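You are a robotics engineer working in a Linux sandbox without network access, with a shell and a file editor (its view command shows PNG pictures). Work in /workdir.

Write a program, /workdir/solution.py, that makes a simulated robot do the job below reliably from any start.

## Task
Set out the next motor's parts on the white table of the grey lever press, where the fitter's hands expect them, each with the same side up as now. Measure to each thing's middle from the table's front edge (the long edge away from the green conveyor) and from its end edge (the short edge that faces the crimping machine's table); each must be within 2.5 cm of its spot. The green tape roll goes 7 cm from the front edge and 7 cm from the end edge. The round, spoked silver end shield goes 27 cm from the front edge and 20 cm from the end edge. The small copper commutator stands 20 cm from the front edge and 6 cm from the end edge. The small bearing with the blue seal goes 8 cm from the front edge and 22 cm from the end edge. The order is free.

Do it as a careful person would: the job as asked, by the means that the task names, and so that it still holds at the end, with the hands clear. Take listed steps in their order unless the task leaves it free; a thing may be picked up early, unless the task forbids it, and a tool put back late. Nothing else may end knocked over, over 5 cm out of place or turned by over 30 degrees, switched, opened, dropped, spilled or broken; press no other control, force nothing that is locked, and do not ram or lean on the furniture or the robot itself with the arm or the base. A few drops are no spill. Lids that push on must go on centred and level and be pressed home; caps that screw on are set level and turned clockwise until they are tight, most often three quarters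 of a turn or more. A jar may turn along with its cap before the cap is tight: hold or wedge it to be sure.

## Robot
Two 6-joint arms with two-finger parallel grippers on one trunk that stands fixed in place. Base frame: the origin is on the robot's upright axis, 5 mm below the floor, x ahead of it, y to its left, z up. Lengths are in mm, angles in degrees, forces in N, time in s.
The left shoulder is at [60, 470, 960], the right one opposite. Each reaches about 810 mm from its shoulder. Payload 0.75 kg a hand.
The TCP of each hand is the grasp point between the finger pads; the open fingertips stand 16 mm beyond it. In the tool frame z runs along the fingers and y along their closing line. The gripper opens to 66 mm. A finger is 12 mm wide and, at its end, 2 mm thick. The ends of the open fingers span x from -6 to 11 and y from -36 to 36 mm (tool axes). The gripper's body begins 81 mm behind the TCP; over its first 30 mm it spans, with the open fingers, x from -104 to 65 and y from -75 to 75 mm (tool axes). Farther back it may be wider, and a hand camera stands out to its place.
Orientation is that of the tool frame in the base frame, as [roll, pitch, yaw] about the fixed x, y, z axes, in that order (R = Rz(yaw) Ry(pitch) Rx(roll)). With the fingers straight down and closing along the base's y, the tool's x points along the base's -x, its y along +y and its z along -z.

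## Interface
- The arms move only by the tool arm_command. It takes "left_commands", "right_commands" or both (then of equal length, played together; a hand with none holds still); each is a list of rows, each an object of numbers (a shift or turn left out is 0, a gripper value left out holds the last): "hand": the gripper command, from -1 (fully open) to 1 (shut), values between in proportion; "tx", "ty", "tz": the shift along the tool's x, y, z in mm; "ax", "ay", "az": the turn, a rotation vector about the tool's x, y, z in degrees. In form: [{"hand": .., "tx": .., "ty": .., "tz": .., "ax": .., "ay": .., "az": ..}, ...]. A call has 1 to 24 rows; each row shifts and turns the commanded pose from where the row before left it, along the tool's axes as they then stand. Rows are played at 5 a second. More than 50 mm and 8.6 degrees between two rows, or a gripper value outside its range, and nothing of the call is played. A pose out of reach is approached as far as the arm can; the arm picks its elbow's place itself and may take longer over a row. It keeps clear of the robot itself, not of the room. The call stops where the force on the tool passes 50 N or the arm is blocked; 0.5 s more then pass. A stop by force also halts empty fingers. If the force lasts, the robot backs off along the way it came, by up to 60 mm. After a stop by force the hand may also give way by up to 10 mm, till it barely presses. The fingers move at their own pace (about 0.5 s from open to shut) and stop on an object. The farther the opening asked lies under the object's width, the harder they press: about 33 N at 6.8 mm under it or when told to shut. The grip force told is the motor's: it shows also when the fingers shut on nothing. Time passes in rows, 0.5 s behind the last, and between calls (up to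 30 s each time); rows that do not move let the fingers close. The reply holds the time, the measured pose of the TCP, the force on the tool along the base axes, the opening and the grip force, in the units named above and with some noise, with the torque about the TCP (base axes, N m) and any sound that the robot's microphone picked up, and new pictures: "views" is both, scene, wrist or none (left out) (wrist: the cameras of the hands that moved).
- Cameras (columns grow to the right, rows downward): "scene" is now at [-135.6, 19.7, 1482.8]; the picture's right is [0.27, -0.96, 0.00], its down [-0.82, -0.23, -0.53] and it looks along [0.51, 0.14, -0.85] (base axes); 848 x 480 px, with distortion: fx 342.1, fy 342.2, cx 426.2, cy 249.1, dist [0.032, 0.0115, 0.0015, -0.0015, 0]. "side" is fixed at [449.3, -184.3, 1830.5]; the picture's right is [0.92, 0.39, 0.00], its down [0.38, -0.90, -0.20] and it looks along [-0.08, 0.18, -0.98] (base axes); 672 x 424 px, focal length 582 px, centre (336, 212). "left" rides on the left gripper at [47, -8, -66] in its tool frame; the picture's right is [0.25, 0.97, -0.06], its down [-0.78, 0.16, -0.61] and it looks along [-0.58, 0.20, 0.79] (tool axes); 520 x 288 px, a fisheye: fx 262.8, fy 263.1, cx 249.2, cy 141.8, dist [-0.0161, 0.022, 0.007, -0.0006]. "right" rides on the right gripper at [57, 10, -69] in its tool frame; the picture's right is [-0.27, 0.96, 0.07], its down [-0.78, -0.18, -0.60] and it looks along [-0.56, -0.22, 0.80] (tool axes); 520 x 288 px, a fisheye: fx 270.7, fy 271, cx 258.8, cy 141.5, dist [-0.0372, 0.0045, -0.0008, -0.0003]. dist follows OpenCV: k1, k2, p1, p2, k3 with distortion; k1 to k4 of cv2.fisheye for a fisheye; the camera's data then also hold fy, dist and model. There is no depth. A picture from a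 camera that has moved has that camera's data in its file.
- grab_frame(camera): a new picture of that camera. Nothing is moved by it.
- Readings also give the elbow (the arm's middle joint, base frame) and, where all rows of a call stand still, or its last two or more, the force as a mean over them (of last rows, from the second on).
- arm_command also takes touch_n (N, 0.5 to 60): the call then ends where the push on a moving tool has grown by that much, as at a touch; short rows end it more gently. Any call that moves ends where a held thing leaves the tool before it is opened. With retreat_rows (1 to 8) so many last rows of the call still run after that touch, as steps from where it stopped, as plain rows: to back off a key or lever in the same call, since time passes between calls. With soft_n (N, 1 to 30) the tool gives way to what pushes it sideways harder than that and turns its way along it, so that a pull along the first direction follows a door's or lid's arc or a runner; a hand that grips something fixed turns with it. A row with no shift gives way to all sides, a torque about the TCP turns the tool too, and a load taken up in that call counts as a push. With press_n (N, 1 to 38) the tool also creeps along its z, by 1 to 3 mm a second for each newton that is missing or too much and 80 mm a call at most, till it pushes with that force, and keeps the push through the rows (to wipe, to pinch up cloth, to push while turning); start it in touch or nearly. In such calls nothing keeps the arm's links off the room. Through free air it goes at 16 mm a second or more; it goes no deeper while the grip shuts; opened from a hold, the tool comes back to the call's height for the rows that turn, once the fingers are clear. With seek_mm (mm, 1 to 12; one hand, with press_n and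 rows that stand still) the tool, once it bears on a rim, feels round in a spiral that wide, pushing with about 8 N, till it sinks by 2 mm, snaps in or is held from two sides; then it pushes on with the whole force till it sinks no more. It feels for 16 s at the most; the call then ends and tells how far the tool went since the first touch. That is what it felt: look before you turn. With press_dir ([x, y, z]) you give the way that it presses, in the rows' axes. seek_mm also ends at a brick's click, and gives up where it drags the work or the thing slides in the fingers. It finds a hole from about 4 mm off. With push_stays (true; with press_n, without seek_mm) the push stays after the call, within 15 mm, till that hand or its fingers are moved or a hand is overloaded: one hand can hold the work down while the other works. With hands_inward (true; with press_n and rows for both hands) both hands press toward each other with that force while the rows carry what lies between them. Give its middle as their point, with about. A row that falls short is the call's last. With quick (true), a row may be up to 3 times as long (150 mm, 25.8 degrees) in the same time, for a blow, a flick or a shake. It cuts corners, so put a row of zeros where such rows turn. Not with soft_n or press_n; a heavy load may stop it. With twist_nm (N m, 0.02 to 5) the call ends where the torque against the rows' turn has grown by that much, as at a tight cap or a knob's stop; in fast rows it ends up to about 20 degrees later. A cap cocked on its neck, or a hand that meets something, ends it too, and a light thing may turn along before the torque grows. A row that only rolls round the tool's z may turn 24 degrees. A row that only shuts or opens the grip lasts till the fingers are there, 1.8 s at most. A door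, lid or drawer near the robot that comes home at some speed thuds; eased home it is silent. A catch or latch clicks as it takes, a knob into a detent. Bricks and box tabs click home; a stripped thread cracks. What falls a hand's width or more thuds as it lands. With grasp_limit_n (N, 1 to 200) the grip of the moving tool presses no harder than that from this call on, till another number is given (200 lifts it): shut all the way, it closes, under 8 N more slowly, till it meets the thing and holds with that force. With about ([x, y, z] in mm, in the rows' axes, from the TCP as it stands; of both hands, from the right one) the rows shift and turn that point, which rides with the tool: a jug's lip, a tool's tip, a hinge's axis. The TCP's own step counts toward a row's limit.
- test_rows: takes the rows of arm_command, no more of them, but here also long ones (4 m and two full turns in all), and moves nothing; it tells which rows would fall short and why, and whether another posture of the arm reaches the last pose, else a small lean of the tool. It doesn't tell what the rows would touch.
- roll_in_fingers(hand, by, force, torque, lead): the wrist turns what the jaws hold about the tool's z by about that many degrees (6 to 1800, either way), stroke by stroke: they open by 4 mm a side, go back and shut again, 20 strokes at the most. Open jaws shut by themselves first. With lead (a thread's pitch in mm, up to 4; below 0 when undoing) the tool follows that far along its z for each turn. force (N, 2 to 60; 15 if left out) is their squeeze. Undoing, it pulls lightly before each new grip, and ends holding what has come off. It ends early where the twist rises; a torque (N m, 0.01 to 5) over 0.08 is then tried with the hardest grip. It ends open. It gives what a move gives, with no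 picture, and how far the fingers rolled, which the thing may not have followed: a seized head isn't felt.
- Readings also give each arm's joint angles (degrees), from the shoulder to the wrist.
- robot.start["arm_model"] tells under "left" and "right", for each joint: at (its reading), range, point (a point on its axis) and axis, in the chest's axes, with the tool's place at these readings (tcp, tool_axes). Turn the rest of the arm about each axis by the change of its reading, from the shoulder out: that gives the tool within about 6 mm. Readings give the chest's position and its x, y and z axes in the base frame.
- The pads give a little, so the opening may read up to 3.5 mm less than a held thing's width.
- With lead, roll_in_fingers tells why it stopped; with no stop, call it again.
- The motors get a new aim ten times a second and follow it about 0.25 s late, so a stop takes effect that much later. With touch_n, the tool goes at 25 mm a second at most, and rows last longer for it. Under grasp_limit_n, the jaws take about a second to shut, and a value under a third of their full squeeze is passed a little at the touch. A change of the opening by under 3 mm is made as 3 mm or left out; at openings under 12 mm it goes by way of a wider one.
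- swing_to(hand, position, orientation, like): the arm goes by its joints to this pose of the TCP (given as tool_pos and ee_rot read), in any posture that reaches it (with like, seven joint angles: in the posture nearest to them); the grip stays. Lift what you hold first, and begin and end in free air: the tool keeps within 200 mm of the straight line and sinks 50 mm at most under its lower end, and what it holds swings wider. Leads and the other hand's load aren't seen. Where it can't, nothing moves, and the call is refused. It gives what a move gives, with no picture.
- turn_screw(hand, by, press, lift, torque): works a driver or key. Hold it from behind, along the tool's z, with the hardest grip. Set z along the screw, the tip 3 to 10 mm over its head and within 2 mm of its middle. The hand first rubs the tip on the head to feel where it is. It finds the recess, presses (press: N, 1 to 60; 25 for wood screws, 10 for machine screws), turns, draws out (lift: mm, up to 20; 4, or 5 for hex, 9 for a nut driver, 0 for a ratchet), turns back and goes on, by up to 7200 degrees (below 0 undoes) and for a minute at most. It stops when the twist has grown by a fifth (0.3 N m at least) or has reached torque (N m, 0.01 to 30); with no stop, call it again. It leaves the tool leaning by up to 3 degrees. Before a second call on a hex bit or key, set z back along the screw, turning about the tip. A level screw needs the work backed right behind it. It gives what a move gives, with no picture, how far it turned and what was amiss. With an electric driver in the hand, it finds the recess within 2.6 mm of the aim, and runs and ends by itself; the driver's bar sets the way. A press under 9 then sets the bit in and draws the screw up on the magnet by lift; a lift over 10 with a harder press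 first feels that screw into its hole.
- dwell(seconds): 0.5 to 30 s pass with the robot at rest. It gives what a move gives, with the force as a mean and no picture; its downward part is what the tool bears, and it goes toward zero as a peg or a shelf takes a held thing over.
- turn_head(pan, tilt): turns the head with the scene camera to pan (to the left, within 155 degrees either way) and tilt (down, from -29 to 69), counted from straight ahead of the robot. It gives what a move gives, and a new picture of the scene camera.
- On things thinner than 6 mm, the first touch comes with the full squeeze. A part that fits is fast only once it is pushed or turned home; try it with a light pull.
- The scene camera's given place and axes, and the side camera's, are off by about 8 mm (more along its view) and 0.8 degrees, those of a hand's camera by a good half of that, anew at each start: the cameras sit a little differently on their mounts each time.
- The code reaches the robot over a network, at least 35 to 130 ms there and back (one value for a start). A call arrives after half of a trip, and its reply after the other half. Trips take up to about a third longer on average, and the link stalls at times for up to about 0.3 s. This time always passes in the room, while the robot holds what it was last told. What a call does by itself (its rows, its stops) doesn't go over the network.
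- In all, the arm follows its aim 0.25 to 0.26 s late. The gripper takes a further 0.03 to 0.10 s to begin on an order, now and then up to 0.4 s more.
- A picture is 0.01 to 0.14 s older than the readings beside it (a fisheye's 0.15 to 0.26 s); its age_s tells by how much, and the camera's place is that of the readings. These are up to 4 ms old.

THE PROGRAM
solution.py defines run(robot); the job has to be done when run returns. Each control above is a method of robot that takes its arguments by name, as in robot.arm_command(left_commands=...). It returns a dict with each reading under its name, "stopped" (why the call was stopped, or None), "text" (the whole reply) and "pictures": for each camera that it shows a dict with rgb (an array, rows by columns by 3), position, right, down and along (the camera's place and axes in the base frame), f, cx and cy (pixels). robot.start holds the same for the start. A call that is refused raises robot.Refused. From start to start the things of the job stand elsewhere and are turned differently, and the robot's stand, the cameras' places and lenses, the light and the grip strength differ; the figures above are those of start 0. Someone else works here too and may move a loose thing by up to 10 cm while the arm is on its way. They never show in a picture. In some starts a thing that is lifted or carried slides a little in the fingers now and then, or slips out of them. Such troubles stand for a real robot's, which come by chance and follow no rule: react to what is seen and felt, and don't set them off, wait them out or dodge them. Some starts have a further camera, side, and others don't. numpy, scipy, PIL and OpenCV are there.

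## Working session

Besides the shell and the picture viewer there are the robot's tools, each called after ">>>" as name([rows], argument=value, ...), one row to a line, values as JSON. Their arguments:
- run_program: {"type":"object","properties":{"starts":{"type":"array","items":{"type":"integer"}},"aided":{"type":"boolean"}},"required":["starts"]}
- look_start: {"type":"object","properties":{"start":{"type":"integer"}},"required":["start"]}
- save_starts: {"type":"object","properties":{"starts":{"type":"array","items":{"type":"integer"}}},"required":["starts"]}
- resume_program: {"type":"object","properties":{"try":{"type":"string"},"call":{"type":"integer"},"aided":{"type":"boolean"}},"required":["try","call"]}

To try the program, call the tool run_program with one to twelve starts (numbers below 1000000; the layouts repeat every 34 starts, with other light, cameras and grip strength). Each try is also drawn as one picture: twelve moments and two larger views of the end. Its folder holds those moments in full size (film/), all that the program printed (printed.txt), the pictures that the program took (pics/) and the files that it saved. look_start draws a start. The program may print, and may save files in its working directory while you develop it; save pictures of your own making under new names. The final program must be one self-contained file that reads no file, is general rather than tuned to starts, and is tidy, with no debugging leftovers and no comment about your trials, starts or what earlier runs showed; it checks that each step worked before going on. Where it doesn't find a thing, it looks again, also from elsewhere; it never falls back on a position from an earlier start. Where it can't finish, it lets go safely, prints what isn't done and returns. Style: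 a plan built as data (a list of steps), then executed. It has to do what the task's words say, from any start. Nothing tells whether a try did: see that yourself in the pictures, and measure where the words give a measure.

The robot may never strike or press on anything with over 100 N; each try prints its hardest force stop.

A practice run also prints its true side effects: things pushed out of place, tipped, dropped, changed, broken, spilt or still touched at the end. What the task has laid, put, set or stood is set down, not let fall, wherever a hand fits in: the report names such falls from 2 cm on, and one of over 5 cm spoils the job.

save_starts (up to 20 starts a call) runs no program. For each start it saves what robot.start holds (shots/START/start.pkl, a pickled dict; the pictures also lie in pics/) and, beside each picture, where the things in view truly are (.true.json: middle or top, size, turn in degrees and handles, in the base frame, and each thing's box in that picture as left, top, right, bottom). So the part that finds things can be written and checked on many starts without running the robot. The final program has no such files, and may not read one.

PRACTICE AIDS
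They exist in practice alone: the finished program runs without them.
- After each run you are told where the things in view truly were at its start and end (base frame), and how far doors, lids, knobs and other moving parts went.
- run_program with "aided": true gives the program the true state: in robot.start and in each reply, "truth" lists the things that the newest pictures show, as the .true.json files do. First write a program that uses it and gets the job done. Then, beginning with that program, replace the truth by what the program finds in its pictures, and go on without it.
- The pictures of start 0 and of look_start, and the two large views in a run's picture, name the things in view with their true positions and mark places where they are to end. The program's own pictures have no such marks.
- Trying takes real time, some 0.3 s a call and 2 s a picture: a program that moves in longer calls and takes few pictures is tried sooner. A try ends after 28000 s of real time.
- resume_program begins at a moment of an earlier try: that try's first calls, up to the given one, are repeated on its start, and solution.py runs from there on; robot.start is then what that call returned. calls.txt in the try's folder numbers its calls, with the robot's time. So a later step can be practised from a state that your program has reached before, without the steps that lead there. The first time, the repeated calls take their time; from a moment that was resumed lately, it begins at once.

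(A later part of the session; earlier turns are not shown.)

```bash
cd /workdir && ls && ls src dev && wc -l src/*.py && cat dev/build.sh && cat src/a_base.py src/b_see.py
```

```text
__pycache__
dev
pics
runs
shots
solution.py
src
start0
dev:
a1.py
a2.py
a3.py
a4.py
a5.py
build.sh
c1.png
c2.png
crops.py
e1.py
e2.py
err.pkl
explib.py
geo.py
kin.py
lib.py
m1.png
m2.png
mont.py
mounts.pkl
pic.py
rd.py
rec.py
replay.py
score.py
sh1.pkl
sh2.pkl
stats.py
t1.py
t10.py
t11.py
t12.py
t2.py
t3.py
t4.py
t5.py
t6.py
t7.py
t8.py
t9.py

src:
a_base.py
b_see.py
c_arm.py
d_fingers.py
e_bench.py
f_plan.py
g_job.py
  154 src/a_base.py
  228 src/b_see.py
  125 src/c_arm.py
   38 src/d_fingers.py
  190 src/e_bench.py
  208 src/f_plan.py
  216 src/g_job.py
 1159 total
cd /workdir; cat src/*.py "$@" dev/rec.py > solution.py; python3 -m py_compile solution.py
"""Sets out the next motor's parts on the lever press table.

Lengths are in mm and angles in degrees. Table coordinates (u, v, h) count from the
end edge, from the front edge and up from the top.
"""
import copy
from dataclasses import dataclass, replace
from itertools import chain, groupby, product

import cv2
import numpy as np
from scipy.ndimage import gaussian_filter1d, maximum_filter1d
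from scipy.optimize import least_squares
from scipy.special import expit

UP = np.array([0.0, 0.0, 1.0])
COLOURS = ("green", "blue", "red", "copper")


@dataclass(frozen=True)
class Part:
    """A part, its spot and its nominal shape. From above, each shows a coloured ring."""
    name: str
    spot: tuple         # (u, v) where it is to stand
    radius: float
    height: float
    size_spread: float  # how much the size differs between specimens
    colour: str
    hole: float         # inner radius of the coloured ring
    outline: tuple      # (depth under the top, radius) of what is coloured
    grip_width: float
    grip_offset: float  # from the part's axis to the middle of the grip
    grip_band: tuple    # the heights between which the fingers hold it
    opening: float      # of the fingers on their way down
    best_tilt: float    # of the fingers, from upright


TAPE = Part("tape roll", (70, 70), radius=31, height=19, size_spread=0.06,
            colour="green", hole=19.1, outline=((0, 32), (6, 32), (12, 32), (19, 32)),
            grip_width=14, grip_offset=24, grip_band=(6, 19), opening=36, best_tilt=0)
COMMUTATOR = Part("commutator", (60, 200), radius=14, height=21, size_spread=0.06,
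                  colour="copper", hole=7.7, outline=((1, 12), (5, 12), (9, 12), (13, 12), (18, 14), (21, 14)),
                  grip_width=27, grip_offset=0, grip_band=(6, 19), opening=50, best_tilt=15)
SHIELD = Part("end shield", (200, 270), radius=50.5, height=29.5, size_spread=0.015,
              colour="red", hole=8.3, outline=((0, 12.7),),
              grip_width=41, grip_offset=0, grip_band=(11, 20), opening=62, best_tilt=0)
BEARING = Part("blue-sealed bearing", (220, 80), radius=16, height=10, size_spread=0.015,
               colour="blue", hole=8.3, outline=((0, 12.7),),
               grip_width=32, grip_offset=0, grip_band=(0, 10), opening=54, best_tilt=10)
PARTS = (TAPE, COMMUTATOR, SHIELD, BEARING)

TABLE_SIZE = np.array([900.0, 600.0])
TABLE_THICKNESS = 24.0
WORK_HEIGHT = 780.0  # of a usual bench; only where the search for the table begins

# What stands on the table, as boxes in table coordinates.
FIXTURES = np.array([
    [(370, 140, 0), (530, 440, 35)],      # the press's foot,
    [(405, 345, 0), (495, 440, 350)],     # column,
    [(400, 175, 210), (500, 350, 335)],   # head,
    [(430, 200, 120), (470, 240, 440)],   # ram
    [(495, 260, 270), (530, 360, 640)],   # and lever
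    [(15, 500, 0), (60, 545, 730)],       # the frame's post,
    [(15, 500, 360), (885, 545, 405)],    # rail
    [(15, 100, 680), (60, 545, 730)],     # and overhead bar
], float)

# The robot's trunk and the feet of its arms, as boxes in the base frame.
TRUNK = np.array([[(-250, -575, 820), (163, 575, 882)],
                  [(-30, 380, 880), (150, 560, 960)],
                  [(-30, -560, 880), (150, -380, 960)]], float)


class Setback(Exception):
    """A step did not work out, so the rest of the plan no longer holds."""


# ---------------------------------------------------------------- geometry

def turn(vector):
    """Rotation matrix of a rotation vector."""
    return cv2.Rodrigues(np.radians(np.asarray(vector, float)))[0]


def turn_vector(matrix):
    return np.degrees(cv2.Rodrigues(np.ascontiguousarray(matrix))[0].ravel())


def squared_up(matrix):
    """The rotation nearest to a matrix of rounded figures."""
    left, _, right = np.linalg.svd(matrix)
    return left @ right


def length(vectors):
    return np.linalg.norm(vectors, axis=-1)


def plane_grid(us, vs, height):
    u, v = np.meshgrid(us, vs)
    return np.stack([u, v, np.full(u.shape, float(height))], axis=-1)


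def box_distance(points, boxes):
    """Distance from each point to the nearest of the boxes."""
    points = np.asarray(points)[..., None, :]
    return length(np.maximum(np.maximum(boxes[:, 0] - points, points - boxes[:, 1]), 0)).min(axis=-1)


def subdivided(corners, step):
    """Points along a chain of corners, no farther than `step` apart in any coordinate."""
    return np.vstack([np.linspace(a, b, int(abs(b - a).max() / step) + 2)[1:] for a, b in zip(corners, corners[1:])])


def by_cost(options):
    """Of (cost, choice) pairs, the choices of finite cost, cheapest first."""
    return [choice for cost, choice in sorted(options, key=lambda option: option[0]) if cost < np.inf]


def cheapest(options):
    return next(iter(by_cost(options)), None)


def without(places, part):
    return {other: place for other, place in places.items() if other is not part}


class Pose:
    """A frame: its origin and its axes (as columns) in an outer frame."""

    def __init__(self, origin, axes):
        self.origin, self.axes = np.asarray(origin, float), axes

    @staticmethod
    def small(six):
        return Pose(six[:3], turn(six[3:]))

    def out(self, points):
        return np.asarray(points) @ self.axes.T + self.origin

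    def into(self, points):
        return (np.asarray(points) - self.origin) @ self.axes

    def inverse(self):
        return Pose(-self.origin @ self.axes, self.axes.T)

    def raised(self, lift):
        return Pose(self.origin + lift * UP, self.axes)

    def __matmul__(self, inner):
        return Pose(self.out(inner.origin), self.axes @ inner.axes)



# ---------------------------------------------------------------- pictures

class Picture:
    """A picture with its lens. `told` is the camera's pose as the robot gives it."""

    def __init__(self, data):
        self.rgb = np.asarray(data["rgb"], np.float32)
        axes = np.array([data["right"], data["down"], data["along"]], float).T
        self.told = Pose(data["position"], squared_up(axes))
        self.focal = np.array([data["f"], data.get("fy", data["f"])])
        self.centre = np.array([data["cx"], data["cy"]])
        self.fisheye = data.get("model") == "fisheye"
        self.dist = np.asarray(data.get("dist", np.zeros(5)), float)
        self.free = np.ones(self.rgb.shape[:2], np.float32)

    def pixels(self, points):
        """Where points, given in the camera's frame, show."""
        x, y, z = np.moveaxis(points, -1, 0)
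        if self.fisheye:
            radius = np.hypot(x, y) + 1e-9
            angle = np.minimum(np.arctan2(radius, z), 1.5)
            gain = angle * np.polyval(np.r_[self.dist[3::-1], 1], angle ** 2) / radius
            x, y = x * gain, y * gain
        else:
            k1, k2, p1, p2, k3 = self.dist
            x, y = (np.clip(a / np.maximum(z, 1), -3, 3) for a in (x, y))
            r2 = np.minimum(x * x + y * y, 4)
            gain = 1 + r2 * (k1 + r2 * (k2 + r2 * k3))
            x, y = (x * gain + 2 * p1 * x * y + p2 * (r2 + 2 * x * x),
                    y * gain + 2 * p2 * x * y + p1 * (r2 + 2 * y * y))
        return np.stack([x, y], axis=-1) * self.focal + self.centre

    def sample(self, image, points):
        """An image's values at a grid of points (camera frame), and which are in free view."""
        where = self.pixels(points).astype(np.float32)
        values = cv2.remap(image, where, None, cv2.INTER_LINEAR, borderMode=cv2.BORDER_REPLICATE)
        return values, cv2.remap(self.free, where, None, cv2.INTER_LINEAR) > 0.99

    def hide(self, corners, margin):
        """Marks what a convex body (camera frame) covers as not in free view."""
        steps = np.linspace(0, 1, 8)[:, None, None, None]
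        points = (corners[:, None] * steps + corners[None] * (1 - steps)).reshape(-1, 3)
        hull = cv2.convexHull(self.pixels(points).round().astype(np.int32))
        cv2.fillConvexPoly(self.free, hull, 0)
        cv2.polylines(self.free, [hull], True, 0, 2 * margin + 1)

    def hide_robot(self, arms):
        """Marks the trunk and the arms in a picture that is taken from above them."""
        for box in TRUNK:
            self.hide(self.told.into(list(product(*box.T))), 6)
        for *centre, radius in np.vstack([arm.balls(arm.joints, arm.opening) for arm in arms]):
            self.hide(self.told.into(centre) + radius * np.vstack([np.eye(3), -np.eye(3)]), 7)


def tints(picture, camera):
    """How strongly each pixel has each of COLOURS, with the table top taken as white."""
    grid = plane_grid(np.arange(10, 360, 8), np.arange(10, 500, 8), 0)
    colours, free = picture.sample(picture.rgb, camera.into(grid))
    colours = colours[free & (colours.min(axis=-1) > 70) & (colours.max(axis=-1) < 252)]
    cast = np.ones(3)
    if len(colours) > 20:
        colours = colours[colours.sum(axis=1) >= np.median(colours.sum(axis=1))]
        cast = np.median(colours / colours.mean(axis=1, keepdims=True), axis=0)
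    rgb = (picture.rgb / cast).astype(np.float32)
    r, g, b = np.moveaxis(rgb / (rgb.max(axis=-1, keepdims=True) + 150), -1, 0)
    return np.dstack([np.minimum(g - (r + b) / 2, 2 * (g - np.maximum(r, b))),
                      np.minimum(b - (r + g) / 2, 2 * (b - np.maximum(r, g))),
                      r - np.maximum(g, b) - 1.5 * np.maximum(g - b, 0),
                      np.minimum(r - b, 3 * np.minimum(r - g, g - b))])


def ring_shape(part, grid, eye, middle, scale):
    """The part's coloured top and side as they show from `eye`, on a grid level with its top."""
    step = grid[0, 1, 0] - grid[0, 0, 0]
    offset = grid[..., :2] - middle
    slope = (grid[..., :2] - eye[:2]) / (eye[2] - grid[..., 2:])
    discs = [expit((radius * scale - length(offset + slope * depth * scale)) * 3 / step)
             for depth, radius in part.outline]
    hole = expit((part.hole * scale - length(offset)) * 3 / step)
    return discs[0] - hole, np.max(discs, axis=0) - discs[0]


@dataclass
class Sighting:
    point: np.ndarray  # the middle of the part's top in the camera's frame, at nominal size
    match: float       # correlation between the picture and the part's shape
    shown: float       # share of the part's top in free view
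    strength: float


def fit_ring(part, picture, tint, camera, guess):
    """Fits the part's shape to the picture near a guess of its place; None if it doesn't fit."""
    eye, colour = camera.origin, COLOURS.index(part.colour)
    pixel = length(np.r_[guess, part.height] - eye) / picture.focal[0]
    depth, radius = part.outline[-1]
    foot = (eye[:2] - guess) / (eye[2] - part.height) * depth / 2
    span = np.linspace(-1, 1, 64) * (1.25 * radius + length(foot) + 3 * pixel + 2)
    grid = plane_grid(guess[0] + foot[0] + span, guess[1] + foot[1] + span, part.height)
    values, free = picture.sample(tint, camera.into(grid))
    if free.mean() < 0.25:
        return None
    values = np.maximum(values[free], 0)
    alike = 100 * np.outer([1, -1, 0], [1, -1, 0]) + np.eye(3)

    def render(x):
        blur = x[3] * pixel / (span[1] - span[0])
        faces = [cv2.GaussianBlur(f, (0, 0), blur) for f in ring_shape(part, grid, eye, x[:2], x[2])]
        basis = np.column_stack([faces[0][free], faces[1][free], np.ones(len(values))])
        shades = np.linalg.solve(basis.T @ basis + alike, basis.T @ values)
        return basis @ shades[:, colour], shades[0], faces[0][free].sum() / faces[0].sum()

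    def misfit(x):
        return np.r_[(render(x)[0] - values[:, colour]) / (values[:, colour].std() + 1e-6), 20 * (x[2] - 1)]

    x = least_squares(misfit, [*guess, 1, 1.2], x_scale=[1, 1, 0.05, 0.5], max_nfev=20, ftol=1e-4,
                      bounds=([*guess - radius, 0.65, 0.5], [*guess + radius, 1.5, 2.5])).x
    model, shade, shown = render(x)
    match = model.std() / (values[:, colour].std() + 1e-6)
    if match < 0.75 or shown < 0.55 or shade[colour] < max(0.05, shade.max()) or not 0.72 < x[2] < 1.35:
        return None
    return Sighting(camera.into(np.r_[x[:2], part.height]) / x[2], match, shown, shade[colour])


def find_part(part, picture, tint, camera, possible):
    """Searches the free end of the table for a part, at the places that `possible` allows."""
    step = 2.0
    grid = plane_grid(np.arange(-60, 560, step), np.arange(-60, 620, step), part.height)
    image = cv2.GaussianBlur(tint[..., COLOURS.index(part.colour)], (0, 0), 0.7)
    values, free = picture.sample(image, camera.into(grid))
    values = np.where(free, np.maximum(values, 0), 0).astype(np.float32)
    radius = part.outline[0][1]
    span = np.arange(-round(radius), round(radius) + 1) * step
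    distance = length(plane_grid(span, span, 0))
    ring = (distance > part.hole) & (distance <= radius)
    plain = (distance > 1.4 * radius) & (distance < 2 * radius) | (distance < 0.7 * part.hole)
    score = cv2.filter2D(values, -1, ring / ring.sum() - 1.5 * plain / plain.sum())
    score *= ((grid[..., :2] > -5) & (grid[..., :2] < [520, 570])).all(axis=-1) & possible(grid[..., :2])
    score *= camera.origin[2] - part.height > 0.5 * length(grid - camera.origin)
    found = []
    least = max(0.012, 0.4 * score.max())
    while len(found) < 3 and score.max() > least:
        peak = grid[np.unravel_index(score.argmax(), score.shape)]
        found.append(fit_ring(part, picture, tint, camera, peak[:2]))
        score[length(grid - peak) < 2 * radius] = 0
    return max(filter(None, found), key=lambda s: s.match ** 4 * s.strength, default=None)


def box_sums(image, left, top, width, height):
    """For each pixel, the sum over a box that begins so far right of and below it."""
    sums = cv2.boxFilter(image, -1, (width, height), anchor=(0, 0), normalize=False, borderType=cv2.BORDER_CONSTANT)
    return np.pad(sums[top:, left:], ((0, top), (0, left)))


def find_table(picture):
    """The rough pose (base frame) of a white, sharp-edged top with the green conveyor behind it, or None."""
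    step = 15.0
    span = np.arange(-100, 101) * step
    flat = plane_grid(span, span, WORK_HEIGHT)
    rgb, free = picture.sample(cv2.blur(picture.rgb, (5, 5)), picture.told.into(flat))
    pale = rgb.min(axis=-1)
    light = np.interp(pale / np.percentile(pale[free & (length(flat[..., :2]) < 900)], 92),
                      [0.3, 0.5, 0.6, 0.85], [-1, 0, 0, 1])
    green = rgb[..., 1] > 1.5 * rgb[..., ::2].max(axis=-1)
    blue_bin = rgb[..., 2] > 1.3 * rgb[..., :2].max(axis=-1)
    under_robot = (flat[..., 0] < TRUNK[0, 1, 0]) & (abs(flat[..., 1]) < TRUNK[0, 1, 1])
    plan_view = np.dstack([light, green, free & ~blue_bin, under_robot]).astype(np.float32)

    long, short = np.round(TABLE_SIZE / step).astype(int)
    best = (0.05 * long * short, None)
    for yaw in range(0, 360, 2):
        spin = cv2.getRotationMatrix2D((100, 100), yaw, 1)
        light, green, free, taken = cv2.split(cv2.warpAffine(plan_view, spin, plan_view.shape[:2]))
        rise_v, rise_u = np.gradient(light) * cv2.erode(free, None)
        edges = (box_sums(rise_u, 0, 0, 1, short) - box_sums(rise_u, long, 0, 1, short)
                 + box_sums(rise_v, 0, 0, long, 1) - box_sums(rise_v, 0, short, long, 1))
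        score = 2 * edges + box_sums(np.minimum(0.6 * light, light) * free - taken, 0, 0, long, short)
        score *= box_sums((green - 0.4) * free, 0, short + 5, long, 12) > 0
        score *= length(flat[..., :2]) < 900
        if score.max() > best[0]:
            corner = flat[np.unravel_index(score.argmax(), score.shape)]
            best = (score.max(), Pose(turn(UP * yaw) @ corner, turn(UP * yaw)))
    global SC; SC=best[0]/long/short
    return best[1]


def steepest_fall(picture, image, points, smoothing):
    """Where the image darkens most along each row of points (camera frame), and if that is clear."""
    values, free = picture.sample(image, points)
    slope = -gaussian_filter1d(values, smoothing, axis=1, order=1, mode="nearest")
    rows, last = np.arange(len(points)), points.shape[1] - 1
    at = np.where(free, slope, 0).argmax(axis=1)
    before, after = (np.clip(at + int(side * 2.5 * smoothing), 0, last) for side in (-1, 1))
    clear = ((at > 1) & (at < last - 1) & free[rows, before] & free[rows, after]
             & (values[rows, before] > 90) & (values[rows, after] < 0.62 * values[rows, before]))
    return points[rows, at], clear


def straight_run(points, axis, tolerance):
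    """The ends of the straight line that most of the points follow; None if there is none."""
    along, across = points[:, 1 - axis], points[:, axis]
    first, second = np.triu_indices(len(points), 3)
    slopes = (across[second] - across[first]) / (along[second] - along[first])
    near = abs(across[first, None] + slopes[:, None] * (along - along[first, None]) - across) < tolerance
    on_line = max(near, key=np.sum, default=np.zeros(0))
    if on_line.sum() < max(8, 0.6 * len(points)):
        return None
    ends = points[on_line][[0, -1]]
    ends[:, axis] = np.polyval(np.polyfit(along[on_line], across[on_line], 1), ends[:, 1 - axis])
    return ends


def find_edge(picture, camera, axis, side, obstacle_distance):
    """Two points (camera frame) on the table's outline at the near (0) or far (1) side of an axis."""
    outward, line = 2 * side - 1, side * TABLE_SIZE[axis]
    beyond = max((camera.origin[axis] - line) * outward, 0)
    pixel = camera.origin[2] / picture.focal[0]
    grid = plane_grid(line + outward * np.arange(-45, 45, 0.5), np.arange(15, TABLE_SIZE[1 - axis] - 10, 8),
                      -TABLE_THICKNESS / 2 if beyond else 0)
    grid = grid[..., [1, 0, 2]] if axis else grid
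    smoothing = 2 * np.hypot(1.3 * pixel, beyond / camera.origin[2] * TABLE_THICKNESS / 2)
    points, clear = steepest_fall(picture, picture.rgb[..., 0], camera.into(grid), smoothing)
    points = camera.out(points[clear])
    sight_lines = np.linspace(points, camera.origin, 50)
    steep = camera.origin[2] > 0.45 * length(points - camera.origin)
    ends = straight_run(points[steep & (obstacle_distance(sight_lines).min(axis=0) > 15)], axis, 0.7 + pixel)
    return None if ends is None else camera.into(ends)
```

```bash
cd /workdir && cat src/c_arm.py src/d_fingers.py src/e_bench.py
```

```text
# ---------------------------------------------------------------- arms

FULL_OPENING = 66.0
TIP = np.array([2.7, 0.0, 16.0])  # middle of the fingers' ends, tool frame
TIP_HALF_WIDTH = 4.7
STILL = {"tz": 0.0}

# The gripper's body as balls (x, y, z, radius) in the tool frame.
GRIPPER = np.array([(0, y, -96, 28) for y in (-56, -28, 0, 28, 56)]
                   + [(52, -12, -70, 22), (52, 12, -70, 22), (30, 0, -88, 20), (-45, 0, -135, 28),
                      (-88, 0, -122, 35), (0, 0, -135, 40), (0, 0, -170, 40)], float)


def finger_balls(opening):
    """Both fingers as balls (x, y, z, radius) in the tool frame."""
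    return np.array([(TIP[0] + x * (3 + back / 8), side * (opening / 2 + thick), TIP[2] - back, thick)
                     for back, thick in ((2, 2), (9, 3.5), (17, 5), (27, 7.5), (40, 11), (58, 15), (78, 19))
                     for x in (-1, 1) for side in (-1, 1)])


class Arm:
    """One arm, driven in joint space. Its aim leads each joint by that joint's sag and friction."""

    def __init__(self, robot, side):
        self.robot, self.side = robot, side
        model = robot.start["arm_model"][side]
        points = np.array(model["point"])
        self.shoulder = points[1] + robot.start["chest position"]
        self.links = length(np.diff([points[1], points[3], points[5], model["tcp"]], axis=0))
        self.mirror = np.array([-1, 1, 1, -1, 1, -1]) if side == "left" else np.ones(6)
        upper = turn(-UP * model["at"][0] * self.mirror[0]) @ (points[3] - points[1])
        self.crook = np.degrees(np.arctan2(upper[0], upper[2])) - model["at"][1]
        self.limits = (np.delete(model["range"], 2, axis=0) + [1, -1]).T
        self.limits[0, 4] = 7  # a straight wrist is singular
        self.read(robot.start)
        self.mount = self.tool.inverse() @ Picture(robot.start["pictures"][side]).told
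        self.lead = np.zeros(6)
        self.aim = self.joints + self.sag(self.joints)

    def read(self, reply):
        roll, pitch, yaw = reply[self.side + "_ee_rot"]
        axes = turn([0, 0, yaw]) @ turn([0, pitch, 0]) @ turn([roll, 0, 0])
        self.tool = Pose(reply[self.side + "_tool_pos"], axes)
        self.joints = np.delete(reply[self.side + "_joint angles"], 2) * self.mirror
        self.opening = reply[self.side + "_width"]

    def chain(self, joints):
        """The elbow's place, the wrist's place and the tool's pose at these joint angles."""
        waist = turn(UP * joints[0])
        elbow = self.shoulder + self.links[0] * (waist @ turn([0, joints[1] + self.crook, 0]))[:, 2]
        forearm = waist @ turn([0, joints[1] + joints[2], 0])
        wrist = elbow + self.links[1] * forearm[:, 2]
        axes = forearm @ turn(UP * joints[3]) @ turn([0, joints[4], 0]) @ turn(UP * joints[5])
        return elbow, wrist, Pose(wrist + self.links[2] * axes[:, 2], axes)

    def solve(self, tool):
        """The joint angles, elbow up, that come nearest to a pose of the tool."""
        x, y, z = tool.origin - self.links[2] * tool.axes[:, 2] - self.shoulder
        upper, lower = self.links[:2]
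        span = np.clip(length([x, y, z]), 80, upper + lower - 4)
        lift = np.arctan2(np.hypot(x, y), z) - np.arccos((span ** 2 + upper ** 2 - lower ** 2) / (2 * span * upper))
        bend = np.arccos((span ** 2 - upper ** 2 - lower ** 2) / (2 * upper * lower))
        first = np.degrees([np.arctan2(y, x), lift, bend]) + [0, -self.crook, self.crook]
        rest = (turn(UP * first[0]) @ turn([0, first[1] + first[2], 0])).T @ tool.axes
        last = np.degrees([np.arctan2(rest[1, 2], rest[0, 2]), np.arccos(min(rest[2, 2], 1)),
                           np.arctan2(rest[2, 1], -rest[2, 0])])
        return np.clip(np.r_[first, last], *self.limits)

    def drawn_in(self, waist, roll):
        """Joint angles that hold the hand upright, high and close to the shoulder."""
        joints = self.solve(Pose(self.shoulder + [185, 0, 90], np.diag([-1.0, 1.0, -1.0])))
        return np.r_[waist, joints[1:5], roll]

    def balls(self, joints, opening):
        """Links, gripper and fingers as balls (x, y, z, radius) in the base frame."""
        elbow, wrist, tool = self.chain(joints)
        links = np.vstack([np.linspace(self.shoulder, elbow, 7)[2:], np.linspace(elbow, wrist, 8)[1:]])
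        hand = np.vstack([GRIPPER, finger_balls(opening)])
        return np.vstack([np.c_[links, np.full(len(links), 48.0)], np.c_[tool.out(hand[:, :3]), hand[:, 3]]])

    def sag(self, joints):
        upper, forearm = np.sin(np.radians(joints[1] + np.array([self.crook, joints[2]])))
        return -np.array([0, 1.31 * upper + 0.68 * forearm, 0.4 * forearm, 0, 0, 0])

    def friction(self, joints):
        return np.array([0.14, 0.44 + 0.46 * abs(self.sag(joints)[1]), 0.48, 0.13, 0.22, 0.13])

    def command(self, rows):
        """Plays the rows; raises Setback where the robot stops them."""
        for first in range(0, len(rows), 24):
            reply = self.robot.arm_command(**{self.side + "_commands": rows[first:first + 24]})
            self.read(reply)
            if reply["stopped"]:
                self.lead = np.zeros(6)
                self.aim = self.joints + self.sag(self.joints)
                raise Setback(f"the {self.side} arm stopped: {reply['stopped']}")

    def set_fingers(self, *openings):
        self.command([{"hand": float(np.clip(1 - 2 * opening / FULL_OPENING, -1, 1))} for opening in openings]
                     + [STILL])

    def rows_between(self, start, end):
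        """The fewest rows that take the aim from one set of joint angles to another."""
        for count in range(1, 100):
            poses = [self.chain(joints)[2] for joints in np.linspace(start, end, count + 1)]
            steps = [a.inverse() @ b for a, b in zip(poses, poses[1:])]
            steps = np.array([np.r_[s.origin, turn_vector(s.axes)] for s in steps])
            if length(steps[:, :3]).max() < 40 and length(steps[:, 3:]).max() < 8.4:
                break
        return [dict(zip(("tx", "ty", "tz", "ax", "ay", "az"), step.tolist())) for step in steps]

    def follow(self, path, free=True):
        """Moves through a list of joint angles. In free air, what is left over corrects the aim."""
        rows, last = [], self.joints
        for joints in path:
            friction = self.friction(joints)
            self.lead = np.clip(self.lead + 8 * (joints - last), -friction, friction)
            aim = joints + self.sag(joints) + self.lead
            rows += self.rows_between(self.aim, aim)
            self.aim, last = aim, joints
        self.command(rows + [STILL, STILL])
        if free:
            self.aim += 0.6 * (self.joints - last)


# ---------------------------------------------------------------- hand cameras

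# Edges of a finger that its hand's camera sees in outline; y counts from the pad.
FINGER_EDGES = np.array([[(13.7, 16.8, -14.6), (7.5, 3.4, 16)],
                         [(7.5, 0, 16), (-1.9, 0, 16)],
                         [(-1.9, 0, 16), (-15.2, 3.8, -19.6)]])
FINGER_HULL = np.array([(7.5, 0, 16), (7.5, 3.4, 16), (-1.9, 0, 16), (-30, 7, -60), (22, 36, -50), (-10, 50, -68)])


def on_finger(points, side, opening):
    return (points + [0, opening / 2, 0]) * [1, side, 1]


def mount_offset(picture, mount, opening):
    """How far the camera sits off its given mount, from the fingers' outline; None if too little shows."""
    fingers = [on_finger(FINGER_EDGES, side, opening) for side in (-1, 1)]
    grey, place = picture.rgb.mean(axis=-1), mount.origin

    def normal(edge, eye):
        across = np.cross(*(edge - eye))
        return across / length(across)

    def misfit(eye):
        return np.concatenate([rays @ normal(edge, eye) / 0.3 for edge, rays in seen] + [(eye - mount.origin) / 5])

    for reach in (12, 8, 4, 2):
        seen = []
        for finger in fingers:
            for edge in finger:
                inward = normal(edge, place) * np.sign(normal(edge, place) @ (finger.mean(axis=(0, 1)) - place))
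                rays = np.linspace(*edge, 12)[1:-1, None] + np.arange(-reach, reach, 0.1)[:, None] * inward - place
                rays, clear = steepest_fall(picture, grey, rays @ mount.axes, 4)
                seen.append((edge, rays[clear] @ mount.axes.T))
        place = least_squares(misfit, place, loss="cauchy", f_scale=reach / 2).x
    fitting = np.reshape([np.sum(abs(rays @ normal(edge, place)) < 0.5) for edge, rays in seen], (2, 3))
    return place - mount.origin if ((fitting >= 4).sum(axis=1) >= 2).all() and fitting.sum() >= 36 else None


# ---------------------------------------------------------------- what is known

OVERVIEW_ERROR = np.array([8, 8, 12, 0.8, 0.8, 0.8])
HAND_ERROR = np.array([4, 4, 3, 2.2, 2.2, 2.2])    # of a hand's readings in any posture
HAND_DRIFT = np.array([3, 3, 2.5, 1.4, 1.4, 1.4])  # and what changes with the posture


class Belief:
    """A joint normal distribution of named groups of unknowns."""

    def __init__(self, priors):
        means, spreads = zip(*(np.broadcast_arrays(*prior) for prior in priors.values()))
        self.mean = np.concatenate(means).astype(float)
        self.covariance = np.diag(np.concatenate(spreads) ** 2.0)
        self.index = dict(zip(priors, np.split(np.arange(len(self.mean)), np.cumsum([len(m) for m in means]))))

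    def __getitem__(self, name):
        return self.mean[self.index[name]]

    def faded(self, name, keep, mean, spread):
        """Keeps only a share of what is known of one group; the given prior makes up the rest."""
        new, at = copy.deepcopy(self), self.index[name]
        new.mean[at] = keep * self[name] + (1 - keep) * np.asarray(mean)
        new.covariance[at] *= keep
        new.covariance[:, at] *= keep
        new.covariance[at, at] += (1 - keep ** 2) * spread ** 2
        return new

    def given(self, misfit):
        """The belief after a measurement (misfit in standard deviations); None if the two disagree."""
        root, new = np.linalg.cholesky(self.covariance), copy.copy(self)

        def residuals(shift):
            new.mean = self.mean + root @ shift
            return np.r_[shift, misfit(new)]

        fit = least_squares(residuals, np.zeros(len(root)), method="lm", ftol=1e-3)
        new.mean = self.mean + root @ fit.x
        new.covariance = root @ np.linalg.solve(fit.jac.T @ fit.jac, root.T)
        return new if fit.cost < 10 else None

    @property
    def table(self):
        return Pose(self["table"][:3], turn(UP * self["table"][3]))

    def hand_error(self, side):
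        error = self[side, "error"] + self[side, "drift"]
        return error[:3], turn(error[3:])

    def true_tool(self, side, reading):
        """Where a tool that reads so truly is, in table coordinates."""
        shift, twist = self.hand_error(side)
        return self.table.inverse() @ Pose(reading.origin + shift, reading.axes @ twist)

    def reading_for(self, side, tool):
        """What a tool reads when it truly is at a pose in table coordinates."""
        (shift, twist), tool = self.hand_error(side), self.table @ tool
        return Pose(tool.origin - shift, tool.axes @ twist.T)


class Bench:
    """The table, the parts on it and the errors of cameras and hands, as the pictures tell them."""

    def __init__(self, table, arms):
        self.arms = {arm.side: arm for arm in arms}
        priors = {"table": (np.r_[table.origin, turn_vector(table.axes)[2]], [50, 50, 20, 5]),
                  "size": (TABLE_SIZE, 0.007 * TABLE_SIZE),
                  "flanks": ([-TABLE_THICKNESS / 2] * 2, TABLE_THICKNESS / 3),
                  "scene": (0, OVERVIEW_ERROR), "side": (0, OVERVIEW_ERROR)}
        for side in self.arms:
            priors |= {(side, "error"): (0, HAND_ERROR), (side, "drift"): (0, HAND_DRIFT),
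                       (side, "mount"): (0, [5, 5, 5])}
        for part in PARTS:
            priors |= {(part, "place"): (0, [500, 500]), (part, "scale"): ([1], part.size_spread)}
        self.belief = Belief(priors)
        self.postures = {arm.side: arm.joints for arm in arms}
        self.located = set()  # parts whose place is known
        self.gauged = set()   # hands whose camera has been measured against their fingers
        self.close_edges = set()  # of the two edges from which spots count, those that a hand has seen

    @property
    def places(self):
        return {part: self.belief[part, "place"] for part in PARTS if part in self.located}

    def radius(self, part):
        return part.radius * self.belief[part, "scale"][0]

    def expect(self, part, place, spread):
        self.belief = self.belief.faded((part, "place"), 0, place, spread)

    def distance(self, points, places):
        """From points in table coordinates to the nearest fixture, trunk or part at `places`."""
        gaps = [box_distance(points, FIXTURES), box_distance(self.belief.table.out(points), TRUNK)]
        for part, place in places.items():
            beside = length(points[..., :2] - place) - self.radius(part)
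            gaps.append(np.hypot(np.maximum(beside, 0), np.maximum(points[..., 2] - part.height, 0)))
        return np.min(gaps, axis=0)

    def heights_under(self, track, radius, places):
        """How high things stand under or close to a disc of this radius, at each point of a track."""
        gaps = [(length(track - place) - self.radius(part), part.height) for part, place in places.items()]
        gaps += [(box_distance(track, box[None, :, :2]), box[1, 2]) for box in FIXTURES if box[0, 2] == 0]
        heights = [height * (gap < min(radius + 12, gap[0] - 1, gap[-1] - 1)) for gap, height in gaps]
        return maximum_filter1d(np.max(heights, axis=0), 5)

    def observe(self, name, picture):
        """Takes in a picture of the named camera and returns the parts that it shows."""
        if name in self.arms:
            camera = self.hand_camera(self.arms[name], picture)
        else:
            camera = self.overview_camera(name, picture)
        for side, axis in product((0, 1), (0, 1)):
            if self.observe_edge(picture, camera, axis, side) and side == 0 and name in self.arms:
                self.close_edges.add(axis)
        tint = tints(picture, camera(self.belief))
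        return {part for part in sorted(PARTS, key=lambda p: -p.radius)
                if self.observe_part(picture, camera, tint, part)}

    def overview_camera(self, name, picture):
        """Masks the robot; returns the camera's pose on the table as a function of the belief."""
        picture.hide_robot(self.arms.values())
        self.belief = self.belief.faded(name, 0.995, 0, OVERVIEW_ERROR)
        return lambda belief: belief.table.inverse() @ picture.told @ Pose.small(belief[name])

    def hand_camera(self, arm, picture):
        """Masks the fingers; returns the camera's pose on the table as a function of the belief."""
        side, reading = arm.side, picture.told @ arm.mount.inverse()
        keep = np.exp(-(1 + length(arm.joints - self.postures[side])) / 60)
        self.belief = self.belief.faded((side, "drift"), keep, 0, HAND_DRIFT)
        self.postures[side] = arm.joints
        offset = mount_offset(picture, arm.mount, arm.opening)
        if offset is not None:
            self.belief = self.belief.given(lambda belief: belief[side, "mount"] - offset) or self.belief
            self.gauged.add(side)

        def mount(belief):
            return Pose(arm.mount.origin + belief[side, "mount"], arm.mount.axes)

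        for finger in (-1, 1):
            picture.hide(mount(self.belief).into(on_finger(FINGER_HULL, finger, arm.opening)),
                         4 if side in self.gauged else 20)
        return lambda belief: belief.true_tool(side, reading) @ mount(belief)

    def observe_edge(self, picture, camera, axis, side):
        eye = camera(self.belief)
        points = find_edge(picture, eye, axis, side, lambda sight: self.distance(sight, self.places))
        if points is None:
            return False
        flank_shows = (eye.origin[axis] - side * TABLE_SIZE[axis]) * (2 * side - 1) > 0
        spread = 1 + 0.4 * (length(points) / picture.focal[0]) ** 2

        def misfit(belief):
            eye = camera(belief)
            rays = points @ eye.axes.T
            drop = belief["flanks"][axis] * flank_shows - eye.origin[2]
            return (eye.origin[axis] + rays[:, axis] / rays[:, 2] * drop - side * belief["size"][axis]) / spread

        belief = self.belief.given(misfit)
        self.belief = belief or self.belief
        return bool(belief)

    def observe_part(self, picture, camera, tint, part):
        def possible(points):
            allowed = [length(points - place) < 160 if other is part else length(points - place) > other.radius
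                       for other, place in self.places.items() if other.radius >= part.radius]
            return np.all(allowed, axis=0)

        sighting = find_part(part, picture, tint, camera(self.belief), possible)
        if sighting is None:
            return False
        distance = length(sighting.point)
        ray, pixel = sighting.point / distance, distance / picture.focal[0]
        flank = part.outline[-1][0] * (1 - (camera(self.belief).axes @ ray)[2] ** 2)
        across = (0.4 + 0.5 * pixel + 0.15 * flank) / sighting.shown ** 3
        along = distance * (0.008 + (0.25 * pixel * (1 + pixel) + 0.05 * flank) / part.outline[0][1]) / sighting.shown ** 3

        def misfit(belief):
            scale = belief[part, "scale"]
            miss = camera(belief).into(np.r_[belief[part, "place"], part.height * scale]) - sighting.point * scale
            return np.r_[np.cross(miss, ray) / across, miss @ ray / along]

        unmoved = part in self.located and self.belief.given(misfit)
        guess = camera(self.belief).out(sighting.point)[:2]
        belief = unmoved or self.belief.faded((part, "place"), 0, guess, 200).given(misfit)
        if belief:
            self.belief = belief
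            self.located.add(part)
        return bool(belief)
```

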